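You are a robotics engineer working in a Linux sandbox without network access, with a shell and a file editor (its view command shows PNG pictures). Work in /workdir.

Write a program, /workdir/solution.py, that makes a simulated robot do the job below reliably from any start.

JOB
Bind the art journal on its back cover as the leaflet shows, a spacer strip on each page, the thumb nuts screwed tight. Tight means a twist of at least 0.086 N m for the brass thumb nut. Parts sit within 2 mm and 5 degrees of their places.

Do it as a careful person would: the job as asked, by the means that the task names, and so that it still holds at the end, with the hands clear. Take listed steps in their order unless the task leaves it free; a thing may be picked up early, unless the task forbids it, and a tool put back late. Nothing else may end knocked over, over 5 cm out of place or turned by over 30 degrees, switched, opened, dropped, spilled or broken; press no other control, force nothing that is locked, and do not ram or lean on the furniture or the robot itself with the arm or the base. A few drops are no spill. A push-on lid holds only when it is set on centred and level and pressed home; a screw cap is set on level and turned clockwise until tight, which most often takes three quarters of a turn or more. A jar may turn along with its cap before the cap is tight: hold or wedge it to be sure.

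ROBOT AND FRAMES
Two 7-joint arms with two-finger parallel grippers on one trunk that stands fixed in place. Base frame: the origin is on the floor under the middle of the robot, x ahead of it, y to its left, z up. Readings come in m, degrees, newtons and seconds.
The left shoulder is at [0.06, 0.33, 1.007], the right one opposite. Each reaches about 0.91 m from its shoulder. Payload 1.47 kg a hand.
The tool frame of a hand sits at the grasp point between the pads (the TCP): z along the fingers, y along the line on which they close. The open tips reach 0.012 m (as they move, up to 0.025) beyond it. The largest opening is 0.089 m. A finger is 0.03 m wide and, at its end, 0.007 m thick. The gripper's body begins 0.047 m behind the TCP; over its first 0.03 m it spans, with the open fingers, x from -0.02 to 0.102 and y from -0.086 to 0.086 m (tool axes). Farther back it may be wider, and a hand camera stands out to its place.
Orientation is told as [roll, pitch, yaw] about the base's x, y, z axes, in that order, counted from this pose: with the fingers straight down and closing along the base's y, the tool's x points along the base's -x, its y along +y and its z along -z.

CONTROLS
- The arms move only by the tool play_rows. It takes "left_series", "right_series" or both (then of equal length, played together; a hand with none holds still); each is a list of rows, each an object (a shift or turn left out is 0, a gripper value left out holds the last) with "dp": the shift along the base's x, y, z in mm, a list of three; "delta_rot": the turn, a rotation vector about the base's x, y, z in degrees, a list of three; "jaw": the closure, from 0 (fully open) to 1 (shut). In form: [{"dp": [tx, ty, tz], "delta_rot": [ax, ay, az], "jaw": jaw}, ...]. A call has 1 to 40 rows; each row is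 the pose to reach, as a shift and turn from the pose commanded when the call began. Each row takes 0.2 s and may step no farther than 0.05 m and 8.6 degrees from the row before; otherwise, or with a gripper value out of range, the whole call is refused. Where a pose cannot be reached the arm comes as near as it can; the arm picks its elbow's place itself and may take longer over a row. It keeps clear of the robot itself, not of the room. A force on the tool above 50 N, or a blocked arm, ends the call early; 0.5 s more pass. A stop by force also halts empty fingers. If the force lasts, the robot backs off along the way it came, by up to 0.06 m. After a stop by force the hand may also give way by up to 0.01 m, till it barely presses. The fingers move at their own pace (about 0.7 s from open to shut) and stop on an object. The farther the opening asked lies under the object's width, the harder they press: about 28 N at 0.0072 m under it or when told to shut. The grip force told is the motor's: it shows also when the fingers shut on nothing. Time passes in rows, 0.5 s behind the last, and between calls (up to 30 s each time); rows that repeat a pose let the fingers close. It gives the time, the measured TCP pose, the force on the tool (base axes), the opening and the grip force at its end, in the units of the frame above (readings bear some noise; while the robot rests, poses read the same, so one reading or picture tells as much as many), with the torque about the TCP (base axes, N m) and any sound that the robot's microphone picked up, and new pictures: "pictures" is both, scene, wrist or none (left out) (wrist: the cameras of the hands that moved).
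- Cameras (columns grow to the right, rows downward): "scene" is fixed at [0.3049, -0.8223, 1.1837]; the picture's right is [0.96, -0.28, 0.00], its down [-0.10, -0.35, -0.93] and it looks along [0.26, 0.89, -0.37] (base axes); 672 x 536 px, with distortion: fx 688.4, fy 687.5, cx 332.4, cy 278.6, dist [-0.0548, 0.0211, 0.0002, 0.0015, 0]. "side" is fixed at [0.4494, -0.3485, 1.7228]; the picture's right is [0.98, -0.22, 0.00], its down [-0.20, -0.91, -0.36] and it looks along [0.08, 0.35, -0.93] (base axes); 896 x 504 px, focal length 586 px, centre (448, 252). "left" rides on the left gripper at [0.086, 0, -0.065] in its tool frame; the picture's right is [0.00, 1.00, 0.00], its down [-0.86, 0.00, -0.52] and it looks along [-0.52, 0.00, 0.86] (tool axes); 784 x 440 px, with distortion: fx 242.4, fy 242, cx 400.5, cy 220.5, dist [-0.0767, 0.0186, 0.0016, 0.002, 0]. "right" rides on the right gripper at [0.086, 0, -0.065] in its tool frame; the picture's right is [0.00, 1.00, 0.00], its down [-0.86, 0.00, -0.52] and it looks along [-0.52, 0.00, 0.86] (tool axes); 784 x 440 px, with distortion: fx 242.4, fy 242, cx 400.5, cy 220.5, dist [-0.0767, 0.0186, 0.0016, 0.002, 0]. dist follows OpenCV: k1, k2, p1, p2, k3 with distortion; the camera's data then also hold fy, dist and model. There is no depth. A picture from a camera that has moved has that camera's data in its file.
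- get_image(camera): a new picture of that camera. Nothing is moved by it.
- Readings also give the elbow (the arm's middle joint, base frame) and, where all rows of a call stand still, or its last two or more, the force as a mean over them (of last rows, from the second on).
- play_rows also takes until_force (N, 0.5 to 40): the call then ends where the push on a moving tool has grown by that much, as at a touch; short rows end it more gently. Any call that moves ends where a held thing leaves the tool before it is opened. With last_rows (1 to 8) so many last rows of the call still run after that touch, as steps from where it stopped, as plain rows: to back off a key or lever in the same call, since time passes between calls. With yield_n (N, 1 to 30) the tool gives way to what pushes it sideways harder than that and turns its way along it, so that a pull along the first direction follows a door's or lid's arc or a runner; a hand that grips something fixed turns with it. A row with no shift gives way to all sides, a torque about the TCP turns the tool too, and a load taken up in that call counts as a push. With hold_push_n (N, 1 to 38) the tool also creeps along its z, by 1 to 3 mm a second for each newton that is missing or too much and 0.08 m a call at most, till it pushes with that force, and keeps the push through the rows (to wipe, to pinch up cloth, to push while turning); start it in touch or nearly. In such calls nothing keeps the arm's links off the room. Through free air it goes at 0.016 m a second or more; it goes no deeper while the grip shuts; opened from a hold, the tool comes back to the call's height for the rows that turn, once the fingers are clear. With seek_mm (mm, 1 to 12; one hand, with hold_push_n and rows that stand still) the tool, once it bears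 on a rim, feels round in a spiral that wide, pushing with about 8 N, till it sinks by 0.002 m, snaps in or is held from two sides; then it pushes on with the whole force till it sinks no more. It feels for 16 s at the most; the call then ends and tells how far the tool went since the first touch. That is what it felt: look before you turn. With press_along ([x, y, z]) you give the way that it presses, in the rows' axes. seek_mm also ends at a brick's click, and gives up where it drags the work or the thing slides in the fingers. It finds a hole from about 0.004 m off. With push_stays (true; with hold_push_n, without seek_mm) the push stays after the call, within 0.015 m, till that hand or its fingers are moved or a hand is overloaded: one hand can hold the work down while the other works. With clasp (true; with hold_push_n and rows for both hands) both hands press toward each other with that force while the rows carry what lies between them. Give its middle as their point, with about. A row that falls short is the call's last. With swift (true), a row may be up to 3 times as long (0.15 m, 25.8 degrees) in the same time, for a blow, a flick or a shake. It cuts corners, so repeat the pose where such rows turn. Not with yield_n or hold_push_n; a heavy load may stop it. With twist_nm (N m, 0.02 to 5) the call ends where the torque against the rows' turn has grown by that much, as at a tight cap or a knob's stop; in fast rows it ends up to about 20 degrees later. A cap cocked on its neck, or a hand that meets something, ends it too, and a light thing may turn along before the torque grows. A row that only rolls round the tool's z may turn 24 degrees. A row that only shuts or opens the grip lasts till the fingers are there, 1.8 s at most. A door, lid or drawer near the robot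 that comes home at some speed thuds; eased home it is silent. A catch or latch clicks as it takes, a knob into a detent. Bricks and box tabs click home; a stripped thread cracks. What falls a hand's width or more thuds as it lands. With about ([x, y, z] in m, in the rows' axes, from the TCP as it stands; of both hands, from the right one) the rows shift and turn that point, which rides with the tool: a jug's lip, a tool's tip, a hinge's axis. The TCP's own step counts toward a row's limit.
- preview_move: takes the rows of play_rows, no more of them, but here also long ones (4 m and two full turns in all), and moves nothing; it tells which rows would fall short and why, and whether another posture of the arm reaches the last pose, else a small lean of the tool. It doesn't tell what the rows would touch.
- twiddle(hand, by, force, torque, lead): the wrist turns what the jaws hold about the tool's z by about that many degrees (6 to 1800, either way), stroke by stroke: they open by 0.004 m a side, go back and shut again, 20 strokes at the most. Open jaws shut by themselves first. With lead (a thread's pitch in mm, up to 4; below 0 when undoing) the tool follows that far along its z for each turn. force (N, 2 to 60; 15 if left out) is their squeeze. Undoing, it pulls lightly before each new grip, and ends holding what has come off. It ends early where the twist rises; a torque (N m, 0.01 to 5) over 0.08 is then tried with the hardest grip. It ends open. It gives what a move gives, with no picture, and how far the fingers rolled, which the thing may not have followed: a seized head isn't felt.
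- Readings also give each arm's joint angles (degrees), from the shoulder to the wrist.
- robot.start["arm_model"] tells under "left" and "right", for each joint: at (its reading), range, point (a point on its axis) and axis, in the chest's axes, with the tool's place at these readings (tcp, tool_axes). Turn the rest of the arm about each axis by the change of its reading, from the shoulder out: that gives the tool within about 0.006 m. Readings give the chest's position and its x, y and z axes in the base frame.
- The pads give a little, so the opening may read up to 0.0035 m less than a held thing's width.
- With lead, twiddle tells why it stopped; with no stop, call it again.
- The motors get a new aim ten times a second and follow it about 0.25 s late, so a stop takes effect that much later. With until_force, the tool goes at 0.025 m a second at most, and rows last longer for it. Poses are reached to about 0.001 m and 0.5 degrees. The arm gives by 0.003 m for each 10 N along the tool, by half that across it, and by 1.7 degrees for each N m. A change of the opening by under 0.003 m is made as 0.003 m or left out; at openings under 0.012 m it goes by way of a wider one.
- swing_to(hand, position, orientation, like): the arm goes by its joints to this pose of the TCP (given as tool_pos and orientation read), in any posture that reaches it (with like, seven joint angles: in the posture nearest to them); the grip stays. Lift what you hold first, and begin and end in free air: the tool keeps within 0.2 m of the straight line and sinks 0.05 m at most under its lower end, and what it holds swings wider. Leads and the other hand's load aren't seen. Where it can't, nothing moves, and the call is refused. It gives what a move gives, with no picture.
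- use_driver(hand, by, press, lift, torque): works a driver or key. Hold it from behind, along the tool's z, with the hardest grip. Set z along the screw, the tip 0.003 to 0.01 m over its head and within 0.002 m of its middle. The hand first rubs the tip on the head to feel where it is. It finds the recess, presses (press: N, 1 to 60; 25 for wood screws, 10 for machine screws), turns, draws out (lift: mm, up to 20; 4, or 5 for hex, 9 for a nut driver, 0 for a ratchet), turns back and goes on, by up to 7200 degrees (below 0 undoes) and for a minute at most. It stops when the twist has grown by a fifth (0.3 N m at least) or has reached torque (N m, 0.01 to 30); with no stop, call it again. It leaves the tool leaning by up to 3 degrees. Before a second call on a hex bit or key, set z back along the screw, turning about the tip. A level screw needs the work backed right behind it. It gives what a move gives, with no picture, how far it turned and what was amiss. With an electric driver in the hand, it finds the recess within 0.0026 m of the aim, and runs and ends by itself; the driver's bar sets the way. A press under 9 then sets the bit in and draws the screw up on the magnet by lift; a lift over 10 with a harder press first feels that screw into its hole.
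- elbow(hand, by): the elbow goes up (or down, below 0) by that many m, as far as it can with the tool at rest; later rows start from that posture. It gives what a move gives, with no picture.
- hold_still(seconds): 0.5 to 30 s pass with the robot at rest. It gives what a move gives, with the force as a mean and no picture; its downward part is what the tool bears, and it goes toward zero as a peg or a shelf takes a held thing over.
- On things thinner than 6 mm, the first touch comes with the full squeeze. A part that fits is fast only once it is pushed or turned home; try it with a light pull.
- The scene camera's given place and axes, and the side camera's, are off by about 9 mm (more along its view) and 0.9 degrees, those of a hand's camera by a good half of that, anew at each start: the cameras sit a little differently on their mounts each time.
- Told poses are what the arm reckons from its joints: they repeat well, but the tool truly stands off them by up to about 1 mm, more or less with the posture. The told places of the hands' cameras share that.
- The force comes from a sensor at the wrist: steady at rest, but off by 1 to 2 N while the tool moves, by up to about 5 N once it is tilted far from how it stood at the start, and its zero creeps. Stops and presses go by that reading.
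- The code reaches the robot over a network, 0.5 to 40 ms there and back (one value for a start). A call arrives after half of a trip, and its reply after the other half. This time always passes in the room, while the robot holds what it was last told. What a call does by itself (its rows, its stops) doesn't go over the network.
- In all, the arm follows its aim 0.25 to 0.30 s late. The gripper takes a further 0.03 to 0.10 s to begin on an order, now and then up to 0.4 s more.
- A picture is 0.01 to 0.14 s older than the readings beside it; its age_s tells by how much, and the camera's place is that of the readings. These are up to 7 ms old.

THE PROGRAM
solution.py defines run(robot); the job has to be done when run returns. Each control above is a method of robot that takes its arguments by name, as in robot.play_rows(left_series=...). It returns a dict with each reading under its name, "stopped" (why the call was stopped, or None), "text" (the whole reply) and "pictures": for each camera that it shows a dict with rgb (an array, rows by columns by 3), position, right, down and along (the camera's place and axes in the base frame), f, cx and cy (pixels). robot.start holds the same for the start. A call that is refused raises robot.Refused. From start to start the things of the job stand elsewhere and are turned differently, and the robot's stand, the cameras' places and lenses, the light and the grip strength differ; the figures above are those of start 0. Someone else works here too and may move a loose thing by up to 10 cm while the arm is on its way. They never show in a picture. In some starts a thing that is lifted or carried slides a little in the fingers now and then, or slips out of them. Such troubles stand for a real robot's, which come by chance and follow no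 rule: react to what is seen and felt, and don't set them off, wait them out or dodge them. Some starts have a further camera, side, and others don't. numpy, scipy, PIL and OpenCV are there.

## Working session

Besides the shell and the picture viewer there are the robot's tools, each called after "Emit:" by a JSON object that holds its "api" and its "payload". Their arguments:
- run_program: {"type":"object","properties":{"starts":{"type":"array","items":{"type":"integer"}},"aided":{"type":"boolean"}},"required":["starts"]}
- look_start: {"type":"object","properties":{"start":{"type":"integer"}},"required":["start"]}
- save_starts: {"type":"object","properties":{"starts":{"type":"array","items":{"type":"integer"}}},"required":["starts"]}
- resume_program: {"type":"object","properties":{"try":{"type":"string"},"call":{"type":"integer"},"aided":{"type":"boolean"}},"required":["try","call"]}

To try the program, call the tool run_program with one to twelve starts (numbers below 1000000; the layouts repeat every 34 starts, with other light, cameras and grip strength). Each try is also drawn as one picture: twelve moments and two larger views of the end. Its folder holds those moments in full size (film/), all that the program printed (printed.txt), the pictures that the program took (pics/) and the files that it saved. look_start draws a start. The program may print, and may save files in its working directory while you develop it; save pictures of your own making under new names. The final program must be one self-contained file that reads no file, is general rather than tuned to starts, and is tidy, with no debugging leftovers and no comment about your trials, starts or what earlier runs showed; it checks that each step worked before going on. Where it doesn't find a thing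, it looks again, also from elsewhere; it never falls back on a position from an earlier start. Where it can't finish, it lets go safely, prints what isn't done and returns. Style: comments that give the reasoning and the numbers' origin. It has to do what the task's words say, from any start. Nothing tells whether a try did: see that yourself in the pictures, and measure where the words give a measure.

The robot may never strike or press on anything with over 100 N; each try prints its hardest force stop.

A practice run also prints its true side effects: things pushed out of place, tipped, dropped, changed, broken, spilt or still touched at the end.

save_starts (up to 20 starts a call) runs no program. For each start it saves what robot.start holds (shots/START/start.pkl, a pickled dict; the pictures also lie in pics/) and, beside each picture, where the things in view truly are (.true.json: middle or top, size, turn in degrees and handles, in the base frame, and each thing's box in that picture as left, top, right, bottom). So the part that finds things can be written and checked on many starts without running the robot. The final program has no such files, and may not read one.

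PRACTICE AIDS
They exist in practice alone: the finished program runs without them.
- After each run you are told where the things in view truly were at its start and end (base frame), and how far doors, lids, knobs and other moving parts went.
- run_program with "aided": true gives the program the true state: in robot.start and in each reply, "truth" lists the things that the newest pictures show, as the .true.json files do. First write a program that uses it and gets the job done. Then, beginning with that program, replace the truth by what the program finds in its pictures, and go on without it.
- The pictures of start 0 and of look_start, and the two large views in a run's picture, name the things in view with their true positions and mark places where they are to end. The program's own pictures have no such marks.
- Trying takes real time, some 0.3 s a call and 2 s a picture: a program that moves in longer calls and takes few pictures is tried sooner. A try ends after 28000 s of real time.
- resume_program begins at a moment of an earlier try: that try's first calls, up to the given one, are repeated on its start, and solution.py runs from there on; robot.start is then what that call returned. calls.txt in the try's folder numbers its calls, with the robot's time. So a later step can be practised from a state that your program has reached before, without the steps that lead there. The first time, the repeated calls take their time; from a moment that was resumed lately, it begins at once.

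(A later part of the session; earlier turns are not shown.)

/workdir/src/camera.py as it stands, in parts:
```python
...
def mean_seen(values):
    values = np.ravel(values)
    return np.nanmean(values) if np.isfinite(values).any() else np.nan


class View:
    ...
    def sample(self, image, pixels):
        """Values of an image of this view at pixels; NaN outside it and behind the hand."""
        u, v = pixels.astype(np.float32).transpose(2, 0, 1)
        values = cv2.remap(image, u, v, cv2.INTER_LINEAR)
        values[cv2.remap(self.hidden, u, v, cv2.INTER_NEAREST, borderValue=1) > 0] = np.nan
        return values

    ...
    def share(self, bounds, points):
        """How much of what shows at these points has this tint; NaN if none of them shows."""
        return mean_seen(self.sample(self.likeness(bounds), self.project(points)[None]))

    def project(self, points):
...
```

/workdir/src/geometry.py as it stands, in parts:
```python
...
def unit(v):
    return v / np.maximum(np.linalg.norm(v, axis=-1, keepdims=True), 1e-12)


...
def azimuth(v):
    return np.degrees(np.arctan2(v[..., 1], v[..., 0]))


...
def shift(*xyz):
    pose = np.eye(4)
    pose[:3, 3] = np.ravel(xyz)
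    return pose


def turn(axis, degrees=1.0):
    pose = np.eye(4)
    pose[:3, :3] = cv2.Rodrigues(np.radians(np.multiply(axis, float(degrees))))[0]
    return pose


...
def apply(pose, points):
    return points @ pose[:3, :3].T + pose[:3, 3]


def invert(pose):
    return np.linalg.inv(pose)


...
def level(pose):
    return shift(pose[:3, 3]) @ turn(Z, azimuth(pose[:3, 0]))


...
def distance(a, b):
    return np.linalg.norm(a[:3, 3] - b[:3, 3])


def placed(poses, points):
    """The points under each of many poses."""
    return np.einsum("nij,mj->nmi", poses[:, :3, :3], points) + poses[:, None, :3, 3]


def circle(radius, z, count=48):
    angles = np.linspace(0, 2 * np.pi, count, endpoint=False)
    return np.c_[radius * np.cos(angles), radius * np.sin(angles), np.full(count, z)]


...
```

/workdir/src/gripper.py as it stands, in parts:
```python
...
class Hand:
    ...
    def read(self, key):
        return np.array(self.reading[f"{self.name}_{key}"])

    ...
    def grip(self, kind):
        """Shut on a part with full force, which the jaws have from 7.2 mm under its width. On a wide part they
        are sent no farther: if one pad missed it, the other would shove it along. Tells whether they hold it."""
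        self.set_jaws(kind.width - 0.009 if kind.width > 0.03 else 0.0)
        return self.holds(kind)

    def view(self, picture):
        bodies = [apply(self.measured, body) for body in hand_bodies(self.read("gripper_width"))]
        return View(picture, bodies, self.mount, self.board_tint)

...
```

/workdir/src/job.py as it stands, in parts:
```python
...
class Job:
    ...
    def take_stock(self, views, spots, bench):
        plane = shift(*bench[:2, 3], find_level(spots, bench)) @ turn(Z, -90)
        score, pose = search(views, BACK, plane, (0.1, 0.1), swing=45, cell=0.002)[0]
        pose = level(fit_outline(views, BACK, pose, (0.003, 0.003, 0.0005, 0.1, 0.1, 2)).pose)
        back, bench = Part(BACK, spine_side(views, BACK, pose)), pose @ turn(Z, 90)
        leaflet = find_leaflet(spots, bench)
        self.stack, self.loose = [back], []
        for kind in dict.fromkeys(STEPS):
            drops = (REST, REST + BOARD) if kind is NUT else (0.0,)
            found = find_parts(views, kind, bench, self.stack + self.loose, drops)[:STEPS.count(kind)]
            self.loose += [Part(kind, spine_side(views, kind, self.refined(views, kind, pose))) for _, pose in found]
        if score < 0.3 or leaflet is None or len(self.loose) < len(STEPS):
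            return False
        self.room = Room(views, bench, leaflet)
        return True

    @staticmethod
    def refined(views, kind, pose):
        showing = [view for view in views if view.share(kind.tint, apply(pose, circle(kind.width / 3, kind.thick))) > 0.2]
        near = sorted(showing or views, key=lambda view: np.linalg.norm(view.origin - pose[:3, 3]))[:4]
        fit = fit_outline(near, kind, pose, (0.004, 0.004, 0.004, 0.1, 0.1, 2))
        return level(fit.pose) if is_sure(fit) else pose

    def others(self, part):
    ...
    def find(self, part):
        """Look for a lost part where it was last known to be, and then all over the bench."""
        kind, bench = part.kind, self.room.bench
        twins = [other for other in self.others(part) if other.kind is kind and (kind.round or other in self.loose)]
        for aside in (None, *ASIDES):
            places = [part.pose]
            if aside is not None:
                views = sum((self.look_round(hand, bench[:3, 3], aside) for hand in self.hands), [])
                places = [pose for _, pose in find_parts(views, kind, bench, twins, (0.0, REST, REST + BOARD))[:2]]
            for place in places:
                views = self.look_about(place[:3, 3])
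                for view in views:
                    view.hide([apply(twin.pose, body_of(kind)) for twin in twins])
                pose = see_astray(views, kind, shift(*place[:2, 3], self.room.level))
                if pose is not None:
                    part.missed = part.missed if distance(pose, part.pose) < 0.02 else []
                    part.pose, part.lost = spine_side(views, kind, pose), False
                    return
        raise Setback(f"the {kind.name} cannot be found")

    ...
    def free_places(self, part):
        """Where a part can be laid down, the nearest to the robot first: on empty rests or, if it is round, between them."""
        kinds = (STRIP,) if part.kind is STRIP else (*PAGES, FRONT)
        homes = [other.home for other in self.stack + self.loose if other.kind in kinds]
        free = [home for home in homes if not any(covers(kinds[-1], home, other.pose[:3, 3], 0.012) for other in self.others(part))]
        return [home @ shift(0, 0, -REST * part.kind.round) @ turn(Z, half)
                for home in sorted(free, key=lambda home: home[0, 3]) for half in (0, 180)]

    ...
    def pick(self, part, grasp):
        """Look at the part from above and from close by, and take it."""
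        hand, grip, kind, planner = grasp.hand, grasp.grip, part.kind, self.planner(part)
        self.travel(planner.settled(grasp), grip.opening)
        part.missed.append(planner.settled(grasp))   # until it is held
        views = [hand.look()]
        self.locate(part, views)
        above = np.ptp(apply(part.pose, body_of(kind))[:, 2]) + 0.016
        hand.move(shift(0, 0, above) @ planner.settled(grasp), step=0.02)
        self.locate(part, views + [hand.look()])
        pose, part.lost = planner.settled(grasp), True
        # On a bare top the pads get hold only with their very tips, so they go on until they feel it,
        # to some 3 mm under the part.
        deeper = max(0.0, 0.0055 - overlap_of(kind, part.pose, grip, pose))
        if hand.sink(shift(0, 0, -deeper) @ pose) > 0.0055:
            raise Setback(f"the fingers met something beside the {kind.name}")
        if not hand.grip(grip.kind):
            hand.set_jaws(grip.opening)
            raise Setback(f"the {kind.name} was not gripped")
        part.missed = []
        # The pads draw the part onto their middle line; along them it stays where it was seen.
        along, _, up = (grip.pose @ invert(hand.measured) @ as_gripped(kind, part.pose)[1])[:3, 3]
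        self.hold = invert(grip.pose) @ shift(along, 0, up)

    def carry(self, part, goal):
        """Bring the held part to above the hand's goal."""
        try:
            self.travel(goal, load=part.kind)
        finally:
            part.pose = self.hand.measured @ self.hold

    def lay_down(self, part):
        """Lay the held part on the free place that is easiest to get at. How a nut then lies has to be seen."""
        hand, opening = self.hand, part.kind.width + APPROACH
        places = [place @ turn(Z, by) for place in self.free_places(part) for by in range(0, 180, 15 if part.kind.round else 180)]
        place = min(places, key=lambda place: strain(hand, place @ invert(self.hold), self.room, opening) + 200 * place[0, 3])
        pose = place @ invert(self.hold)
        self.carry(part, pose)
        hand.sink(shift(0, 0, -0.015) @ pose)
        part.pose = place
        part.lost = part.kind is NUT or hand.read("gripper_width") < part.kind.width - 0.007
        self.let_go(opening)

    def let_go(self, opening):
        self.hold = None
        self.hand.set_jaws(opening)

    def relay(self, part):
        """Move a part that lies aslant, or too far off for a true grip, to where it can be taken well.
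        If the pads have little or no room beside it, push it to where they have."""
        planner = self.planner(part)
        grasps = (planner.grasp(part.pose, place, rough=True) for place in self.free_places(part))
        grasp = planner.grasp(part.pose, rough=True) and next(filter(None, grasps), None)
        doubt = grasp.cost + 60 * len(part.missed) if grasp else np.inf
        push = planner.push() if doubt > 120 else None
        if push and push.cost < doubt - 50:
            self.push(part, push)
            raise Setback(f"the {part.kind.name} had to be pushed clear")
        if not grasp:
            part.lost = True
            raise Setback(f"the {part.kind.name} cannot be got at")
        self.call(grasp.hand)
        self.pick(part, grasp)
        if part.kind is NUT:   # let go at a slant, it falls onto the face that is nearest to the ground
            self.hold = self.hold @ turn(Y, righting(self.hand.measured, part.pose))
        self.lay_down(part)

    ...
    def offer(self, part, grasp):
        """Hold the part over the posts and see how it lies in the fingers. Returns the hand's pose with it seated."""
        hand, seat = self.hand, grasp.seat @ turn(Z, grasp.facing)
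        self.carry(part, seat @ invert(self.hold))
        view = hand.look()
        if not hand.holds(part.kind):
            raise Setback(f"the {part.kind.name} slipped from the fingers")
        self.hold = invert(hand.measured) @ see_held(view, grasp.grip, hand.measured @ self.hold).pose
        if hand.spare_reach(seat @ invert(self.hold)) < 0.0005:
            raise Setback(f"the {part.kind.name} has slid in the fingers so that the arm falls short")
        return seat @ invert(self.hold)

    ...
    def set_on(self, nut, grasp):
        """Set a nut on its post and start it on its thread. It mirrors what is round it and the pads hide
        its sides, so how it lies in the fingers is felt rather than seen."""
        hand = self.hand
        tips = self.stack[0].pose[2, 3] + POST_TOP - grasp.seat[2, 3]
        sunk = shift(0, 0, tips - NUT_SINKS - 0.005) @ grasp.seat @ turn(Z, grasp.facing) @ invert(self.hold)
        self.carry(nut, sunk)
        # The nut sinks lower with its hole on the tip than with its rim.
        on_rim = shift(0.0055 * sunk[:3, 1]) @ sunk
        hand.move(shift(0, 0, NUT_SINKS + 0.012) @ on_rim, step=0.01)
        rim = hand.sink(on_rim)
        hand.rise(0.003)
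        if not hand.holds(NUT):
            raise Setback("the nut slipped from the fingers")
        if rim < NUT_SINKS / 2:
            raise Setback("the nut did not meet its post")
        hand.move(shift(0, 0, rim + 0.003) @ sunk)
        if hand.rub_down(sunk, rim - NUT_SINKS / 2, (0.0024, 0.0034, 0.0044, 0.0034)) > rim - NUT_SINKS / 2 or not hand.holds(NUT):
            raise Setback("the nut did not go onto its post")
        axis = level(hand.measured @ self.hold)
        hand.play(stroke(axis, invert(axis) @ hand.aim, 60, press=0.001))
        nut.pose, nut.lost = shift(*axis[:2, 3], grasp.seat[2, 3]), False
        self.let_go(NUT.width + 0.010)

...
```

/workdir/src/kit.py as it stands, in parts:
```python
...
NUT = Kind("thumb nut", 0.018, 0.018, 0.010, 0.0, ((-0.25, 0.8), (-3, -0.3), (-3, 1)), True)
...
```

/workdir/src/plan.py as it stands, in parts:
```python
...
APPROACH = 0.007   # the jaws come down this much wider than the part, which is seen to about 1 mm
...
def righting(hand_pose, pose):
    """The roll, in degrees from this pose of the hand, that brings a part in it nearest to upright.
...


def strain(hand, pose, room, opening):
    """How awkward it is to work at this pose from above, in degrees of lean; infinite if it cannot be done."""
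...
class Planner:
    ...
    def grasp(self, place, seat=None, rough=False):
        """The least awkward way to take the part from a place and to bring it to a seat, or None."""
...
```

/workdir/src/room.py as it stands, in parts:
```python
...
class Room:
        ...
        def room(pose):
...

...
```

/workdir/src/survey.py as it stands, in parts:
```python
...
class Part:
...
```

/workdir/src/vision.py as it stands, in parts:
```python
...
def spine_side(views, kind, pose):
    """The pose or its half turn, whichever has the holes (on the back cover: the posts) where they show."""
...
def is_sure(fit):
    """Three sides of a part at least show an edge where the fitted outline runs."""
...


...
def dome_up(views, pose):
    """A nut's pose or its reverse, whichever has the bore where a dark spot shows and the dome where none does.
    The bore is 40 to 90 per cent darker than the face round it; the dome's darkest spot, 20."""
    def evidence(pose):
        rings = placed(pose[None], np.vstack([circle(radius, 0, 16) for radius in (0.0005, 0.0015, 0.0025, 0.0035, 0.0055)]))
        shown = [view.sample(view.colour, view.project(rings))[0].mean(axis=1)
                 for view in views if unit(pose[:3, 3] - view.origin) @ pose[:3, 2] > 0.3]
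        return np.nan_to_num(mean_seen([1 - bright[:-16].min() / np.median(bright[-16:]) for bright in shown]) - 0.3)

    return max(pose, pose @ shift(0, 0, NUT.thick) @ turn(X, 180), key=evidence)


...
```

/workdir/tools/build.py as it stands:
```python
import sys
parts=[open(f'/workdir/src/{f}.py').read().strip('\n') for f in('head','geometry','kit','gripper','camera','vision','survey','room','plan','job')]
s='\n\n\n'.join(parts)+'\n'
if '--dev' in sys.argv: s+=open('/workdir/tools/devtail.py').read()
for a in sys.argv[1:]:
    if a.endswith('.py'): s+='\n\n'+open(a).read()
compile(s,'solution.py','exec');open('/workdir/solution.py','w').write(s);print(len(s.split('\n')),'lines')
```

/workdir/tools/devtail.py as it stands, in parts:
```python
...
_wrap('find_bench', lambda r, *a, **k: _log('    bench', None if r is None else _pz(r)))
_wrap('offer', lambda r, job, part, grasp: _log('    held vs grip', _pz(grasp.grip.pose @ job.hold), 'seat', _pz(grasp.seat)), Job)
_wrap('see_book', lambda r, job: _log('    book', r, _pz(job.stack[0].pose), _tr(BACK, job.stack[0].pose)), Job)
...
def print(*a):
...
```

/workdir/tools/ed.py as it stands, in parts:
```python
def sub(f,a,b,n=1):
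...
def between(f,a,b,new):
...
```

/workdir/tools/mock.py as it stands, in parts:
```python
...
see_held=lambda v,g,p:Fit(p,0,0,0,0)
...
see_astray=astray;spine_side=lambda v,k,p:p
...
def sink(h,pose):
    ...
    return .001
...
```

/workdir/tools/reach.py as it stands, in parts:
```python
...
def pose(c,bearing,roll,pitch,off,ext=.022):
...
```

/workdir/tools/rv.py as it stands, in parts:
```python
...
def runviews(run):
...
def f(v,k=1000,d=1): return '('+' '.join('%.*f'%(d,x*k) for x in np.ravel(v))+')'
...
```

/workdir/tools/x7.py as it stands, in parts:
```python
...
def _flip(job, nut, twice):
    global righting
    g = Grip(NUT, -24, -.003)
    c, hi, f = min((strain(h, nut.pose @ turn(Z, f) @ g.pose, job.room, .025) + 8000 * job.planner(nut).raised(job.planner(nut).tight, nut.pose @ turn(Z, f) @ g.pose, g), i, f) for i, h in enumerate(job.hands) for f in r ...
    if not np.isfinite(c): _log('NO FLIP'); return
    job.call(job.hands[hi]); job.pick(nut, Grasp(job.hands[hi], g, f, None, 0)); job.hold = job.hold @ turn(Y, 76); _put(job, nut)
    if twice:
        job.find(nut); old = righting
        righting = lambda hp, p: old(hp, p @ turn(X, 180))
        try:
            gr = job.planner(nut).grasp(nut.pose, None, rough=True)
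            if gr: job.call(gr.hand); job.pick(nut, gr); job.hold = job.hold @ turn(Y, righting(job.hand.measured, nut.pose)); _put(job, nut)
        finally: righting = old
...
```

```bash
cd /workdir; cat > tools/domes.py <<'EOF'
exec(open('/workdir/tools/rv.py').read())
def ev(views,pose):
    rings = placed(pose[None], np.vstack([circle(radius, 0, 16) for radius in (0.0005, 0.0015, 0.0025, 0.0035, 0.0055)]))
    shown = [view.sample(view.colour, view.project(rings))[0].mean(axis=1) for view in views if unit(pose[:3, 3] - view.origin) @ pose[:3, 2] > 0.3]
    return [round(float(1 - b[:-16].min() / np.median(b[-16:])),2) for b in shown]
for d in sys.argv[1:]:
    run=os.path.basename(d)
    if not os.path.exists(d+'/rec.pkl'): continue
    t=open(d+'/log.txt').read();g=runviews(run);V=[g(i) for i in range(1,13)]
    for m in list(re.finditer(r'fit thumb nut (\d) \((\S+) (\S+) (\S+)\)',t))[:2]:
        p=shift(np.array(m.groups()[1:],float)/1000)
        showing=[v for v in V if v.share(NUT.tint,apply(p,circle(NUT.width/3,NUT.thick)))>.2]
        near=sorted(showing or V,key=lambda v:np.linalg.norm(v.origin-p[:3,3]))[:4]
        e=ev(near,p@shift(0,0,NUT.thick)@turn(X,180));print(run,int(run[9:])%34,f(p[:3,3],d=0),'%.2f'%mean_seen(e),e,flush=True)
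EOF
python3 tools/build.py; timeout 570 python3 tools/domes.py runs/022_* runs/021_* runs/020_* runs/016_* runs/017_* runs/018_* runs/019_* 2>&1 | sort -k6 -n -r | head -16
```

```text
1729 lines
022_start154 18 (575 -407 744) 0.85 [nan, 0.86, nan, 0.85]
019_start50 16 (585 -309 744) 0.84 [0.93, 0.89, nan, 0.71]
018_start50 16 (586 -309 743) 0.84 [0.92, 0.92, nan, 0.67]
022_start152 16 (585 -309 744) 0.68 [0.83, 0.79, 0.49, 0.6]
016_start16 16 (585 -308 744) 0.68 [0.73, 0.76, 0.76, 0.47]
022_start141 5 (546 -154 739) 0.28 [0.28, 0.29, 0.25, 0.28]
021_start5 5 (547 -154 741) 0.23 [nan, 0.27, 0.18, nan]
016_start5 5 (548 -154 742) 0.23 [nan, 0.28, 0.15, 0.26]
022_start144 8 (546 -90 744) 0.22 [0.35, -0.13, 0.41, 0.27]
021_start8 8 (544 -91 741) 0.18 [nan, 0.37, -0.23, 0.4]
020_start126 24 (575 -83 750) 0.18 [-0.0, 0.28, 0.28, 0.17]
022_start147 11 (627 -147 750) 0.16 [-0.07, 0.28, 0.24, 0.2]
018_start51 17 (672 -166 749) 0.16 [0.24, 0.08, 0.13, 0.18]
022_start169 33 (546 -183 741) 0.15 [0.21, 0.23, 0.08, 0.06]
019_start39 5 (546 -154 740) 0.15 [0.23, 0.04, nan, 0.17]
018_start39 5 (547 -153 741) 0.14 [0.18, 0.09, nan, nan]
```

```bash
cd /workdir; cp -r src src_v6; cat > /tmp/e5.py <<'EOF'
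exec(open('/workdir/tools/ed.py').read())
sub('vision', "The bore is 40 to 90 per cent darker than the face round it; the dome's darkest spot, 20.", "The bore is 50 to 90 per cent darker than the face round it; the dome's darkest spot, under 30.")
sub('vision', "for bright in shown]) - 0.3)", "for bright in shown]) - 0.4)")
sub('job', '''        return level(fit.pose) if is_sure(fit) else pose
''', '''        pose = level(fit.pose) if is_sure(fit) else pose
        return dome_up(near, pose) if kind is NUT else spine_side(views, kind, pose)
''')
sub('job', "Part(kind, spine_side(views, kind, self.refined(views, kind, pose)))", "Part(kind, self.refined(views, kind, pose))")
sub('job', '''    def refined(views, kind, pose):
''', '''    def refined(views, kind, pose):
        """A found part's pose, measured in the nearest views that show it, and which way round it lies."""
''')
sub('job', "see_astray(views, kind, shift(*place[:2, 3], self.room.level))", "see_astray(views, kind, shift(*place[:2, 3], self.room.level) @ turn(Z, azimuth(part.pose[:3, 0])))")
sub('job', "self.hold = invert(grip.pose) @ shift(along, 0, up)", "self.hold = invert(grip.pose) @ shift(along, 0, up) @ turn(Z, -grasp.facing)")
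between('job', '    def lay_down(self, part):', '    def let_go(', '''    def lay_down(self, part):
        """Lay the held part on a free place: a sheet near the robot and with its spine as on the book,
        where it is taken best; a round part near by. How a nut then lies has to be seen."""
        hand, kind, opening = self.hand, part.kind, part.kind.width + APPROACH

        def cost(place):
            unlike = 50 * distance(place, part.pose) if kind.round else -500 * kind.spine * place[:3, 0] @ self.stack[0].pose[:3, 0]
            return strain(hand, place @ invert(self.hold), self.room, opening) + 200 * place[0, 3] + unlike

        place = min((place @ turn(Z, by) for place in self.free_places(part) for by in range(0, 180, 15 if kind.round else 180)), key=cost)
        pose = place @ invert(self.hold)
        self.carry(part, pose)
        hand.sink(shift(0, 0, -0.015) @ pose)
        part.pose, part.lost = place, kind is NUT or hand.read("gripper_width") < kind.width - 0.007
        self.let_go(opening)

''')
sub('job', '''            self.hold = self.hold @ turn(Y, righting(self.hand.measured, part.pose))
''', '''            self.hold[:3, :3] = (turn(Y, -righting(self.hand.measured, part.pose)) @ self.hold)[:3, :3]
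''')
sub('job', '''        hand, seat = self.hand, grasp.seat @ turn(Z, grasp.facing)
        self.carry(part, seat @ invert(self.hold))''', '''        hand, seat, facing = self.hand, grasp.seat, turn(Z, grasp.facing)
        self.carry(part, seat @ invert(self.hold))''')
sub('job', "see_held(view, grasp.grip, hand.measured @ self.hold).pose", "see_held(view, grasp.grip, hand.measured @ self.hold @ facing).pose @ invert(facing)")
sub('job', "@ grasp.seat @ turn(Z, grasp.facing) @ invert(self.hold)", "@ grasp.seat @ invert(self.hold)")
EOF
python3 /tmp/e5.py; grep -n 'self.hold' src/job.py | cut -c1-150
sed -i 's/_pz(grasp.grip.pose @ job.hold)/_pz(grasp.grip.pose @ job.hold @ turn(Z, grasp.facing))/' tools/devtail.py
python3 - <<'EOF'
s=open('/workdir/tools/x7.py').read()
s=s.replace("job.hold = job.hold @ turn(Y, 76)","job.hold[:3, :3] = (turn(Y, -76) @ job.hold)[:3, :3]").replace("job.hold = job.hold @ turn(Y, righting(job.hand.measured, nut.pose))","job.hold[:3, :3] = (turn(Y, -righting(job.hand.measured, nut.pose)) @ job.hold)[:3, :3]")
open('/workdir/tools/x7.py','w').write(s)
EOF
python3 tools/build.py; timeout 550 python3 tools/mock.py 2>&1 | grep -v '^  #\|^    fit\|^    left' | tail -12; cat tools/plantest.py
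```

```text
26:        self.hold = None      # the pose, in its tool frame, of what it holds
219:                           + ([apply(self.hold, body_of(load))] if load else []))
255:        self.hold = invert(grip.pose) @ shift(along, 0, up) @ turn(Z, -grasp.facing)
262:            part.pose = self.hand.measured @ self.hold
271:            return strain(hand, place @ invert(self.hold), self.room, opening) + 200 * place[0, 3] + unlike
274:        pose = place @ invert(self.hold)
281:        self.hold = None
301:            self.hold[:3, :3] = (turn(Y, -righting(self.hand.measured, part.pose)) @ self.hold)[:3, :3]
353:        self.carry(part, seat @ invert(self.hold))
357:        self.hold = invert(hand.measured) @ see_held(view, grasp.grip, hand.measured @ self.hold @ facing).pose @ invert(facing)
358:        if hand.spare_reach(seat @ invert(self.hold)) < 0.0005:
360:        return seat @ invert(self.hold)
424:        sunk = shift(0, 0, tips - NUT_SINKS - 0.005) @ grasp.seat @ invert(self.hold)
438:        axis = level(hand.measured @ self.hold)
516:        if self.hold is not None:
1735 lines
DONE washer 10
== washer (542.1 -289.8 758.0) yaw -90.0 tip (0.0 0.0) right roll 0 pitch 0 off 0 c12 facing -180 cpu 29 wall 27
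    held vs grip (-0.0 0.0 -0.0) yaw -0.0 tip (0.0 -0.0) seat (666.3 17.6 785.4) yaw -90.0 tip (0.0 0.0)
DONE washer 11
== thumb nut (716.2 -11.0 750.7) yaw -89.9 tip (0.0 0.0) right roll -4 pitch 0 off 0 c20 facing -105 cpu 31 wall 29
    stroke 0.0 (np.int64(90), 200)
DONE thumb nut 12
== thumb nut (572.4 -325.6 750.0) yaw -90.0 tip (0.0 0.0) right roll 0 pitch 0 off 0 c1 facing -180 cpu 32 wall 31
    stroke 0.0 (np.int64(90), 200)
DONE thumb nut 13
The journal is bound.
END cpu 33 wall 31
exec(open('/workdir/tools/lib.py').read())
sys.path.insert(0,'/workdir/tools');from lay import layout
class Rb: pass
info,V=views(0);M=mounts();b0=shift(info['B']-[0,0,.003]);spots=np.vstack([M[0,n][1] for n in('left','right')])
R0=Room(V,b0,find_leaflet(spots,b0));L0=invert(b0)@R0.leaflet
def world(s):
    B,nuts,g=layout(s);rb=Rb();rb.start=pickle.load(open(f'/workdir/shots/{s}/start.pkl','rb'))
    hands=[Hand(rb,'right'),Hand(rb,'left')]
    import copy;R=copy.copy(R0);R.bench=shift(*B,.757);R.leaflet=R.bench@L0
    P=lambda k,x,y,z=0:Part(k,R.bench@shift(x/1e3,y/1e3,z)@turn(Z,-90))
    parts=[P(BACK,0,0),P(BLUE,-106,236),P(STRIP,-76,76),P(YELLOW,-22,-236),P(STRIP,-76,-76),P(GREEN,62,236),P(STRIP,-120,76),P(PINK,-22,236),P(STRIP,-120,-76),P(FRONT,62,-236),P(WASHER,-106,-205),P(WASHER,-106,-265)]+[Part(NUT,tpose(n)) for n in nuts]
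    return hands,R,parts
if __name__=='__main__':
  for s in map(int,sys.argv[1:]):
    hands,R,parts=world(s);near=hands[1];z=.003;out=[];t0=time.time()
    for i,p in enumerate(parts[1:]):
        x=0 if not p.kind.round else POSTS[i%2]
        seat=parts[0].pose@shift(x,BACK.spine-p.kind.spine,z)
        PL=Planner(hands,near,R,parts,p);g=PL.grasp(p.pose,seat)
        if g is None: out.append(p.kind.name[:3]+':NONE')
        else:
            near=g.hand;pose=PL.settled(g);raised=PL.raised(PL.tight,level(p.pose)@turn(Z,g.facing)@g.grip.pose,g.grip);ov=overlap_of(p.kind,p.pose,g.grip,pose)
            roll=np.degrees(np.arcsin(g.grip.pose[2,0]))
            out.append('%s:%s r%d'%(p.kind.name[:3],g.hand.name[0],round(roll))+(' o%d'%round(g.grip.offset*1e3) if abs(g.grip.offset)>1e-4 else '')+(' b%d>%d h%d'%(bearing_and_lean(pose)[0],bearing_and_lean(g.seat@turn(Z,g.facing)@g.grip.pose)[0],g.grip.handicap) if p.kind is NUT else '')+(' UP%.1f'%(raised*1e3) if raised>0 else '')+(' OV%.1f'%(ov*1e3) if ov<.0056 else ''))
        p.pose=seat
        if not p.kind.round or i==10: z+=p.kind.thick
    print(s,'|'.join(out),round(time.time()-t0))
```

```bash
cd /workdir; ls; wc src/*; ls runs | tail -15
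```

```text
pics
runs
shots
solution.py
src
src_v1
src_v2
src_v3
src_v4
src_v5
src_v6
start0
tools
view
  137   899  7355 src/camera.py
   77   229  2062 src/geometry.py
  197  1348 10598 src/gripper.py
   20   190  1120 src/head.py
  539  3425 28334 src/job.py
   34   393  2490 src/kit.py
  264  2357 16630 src/plan.py
   88   726  5749 src/room.py
   79   648  4639 src/survey.py
  281  2333 16682 src/vision.py
 1716 12548 95659 total
021_start11
021_start17
021_start23
021_start29
021_start5
021_start8
022_start141
022_start144
022_start147
022_start152
022_start154
022_start159
022_start162
022_start165
022_start169
```

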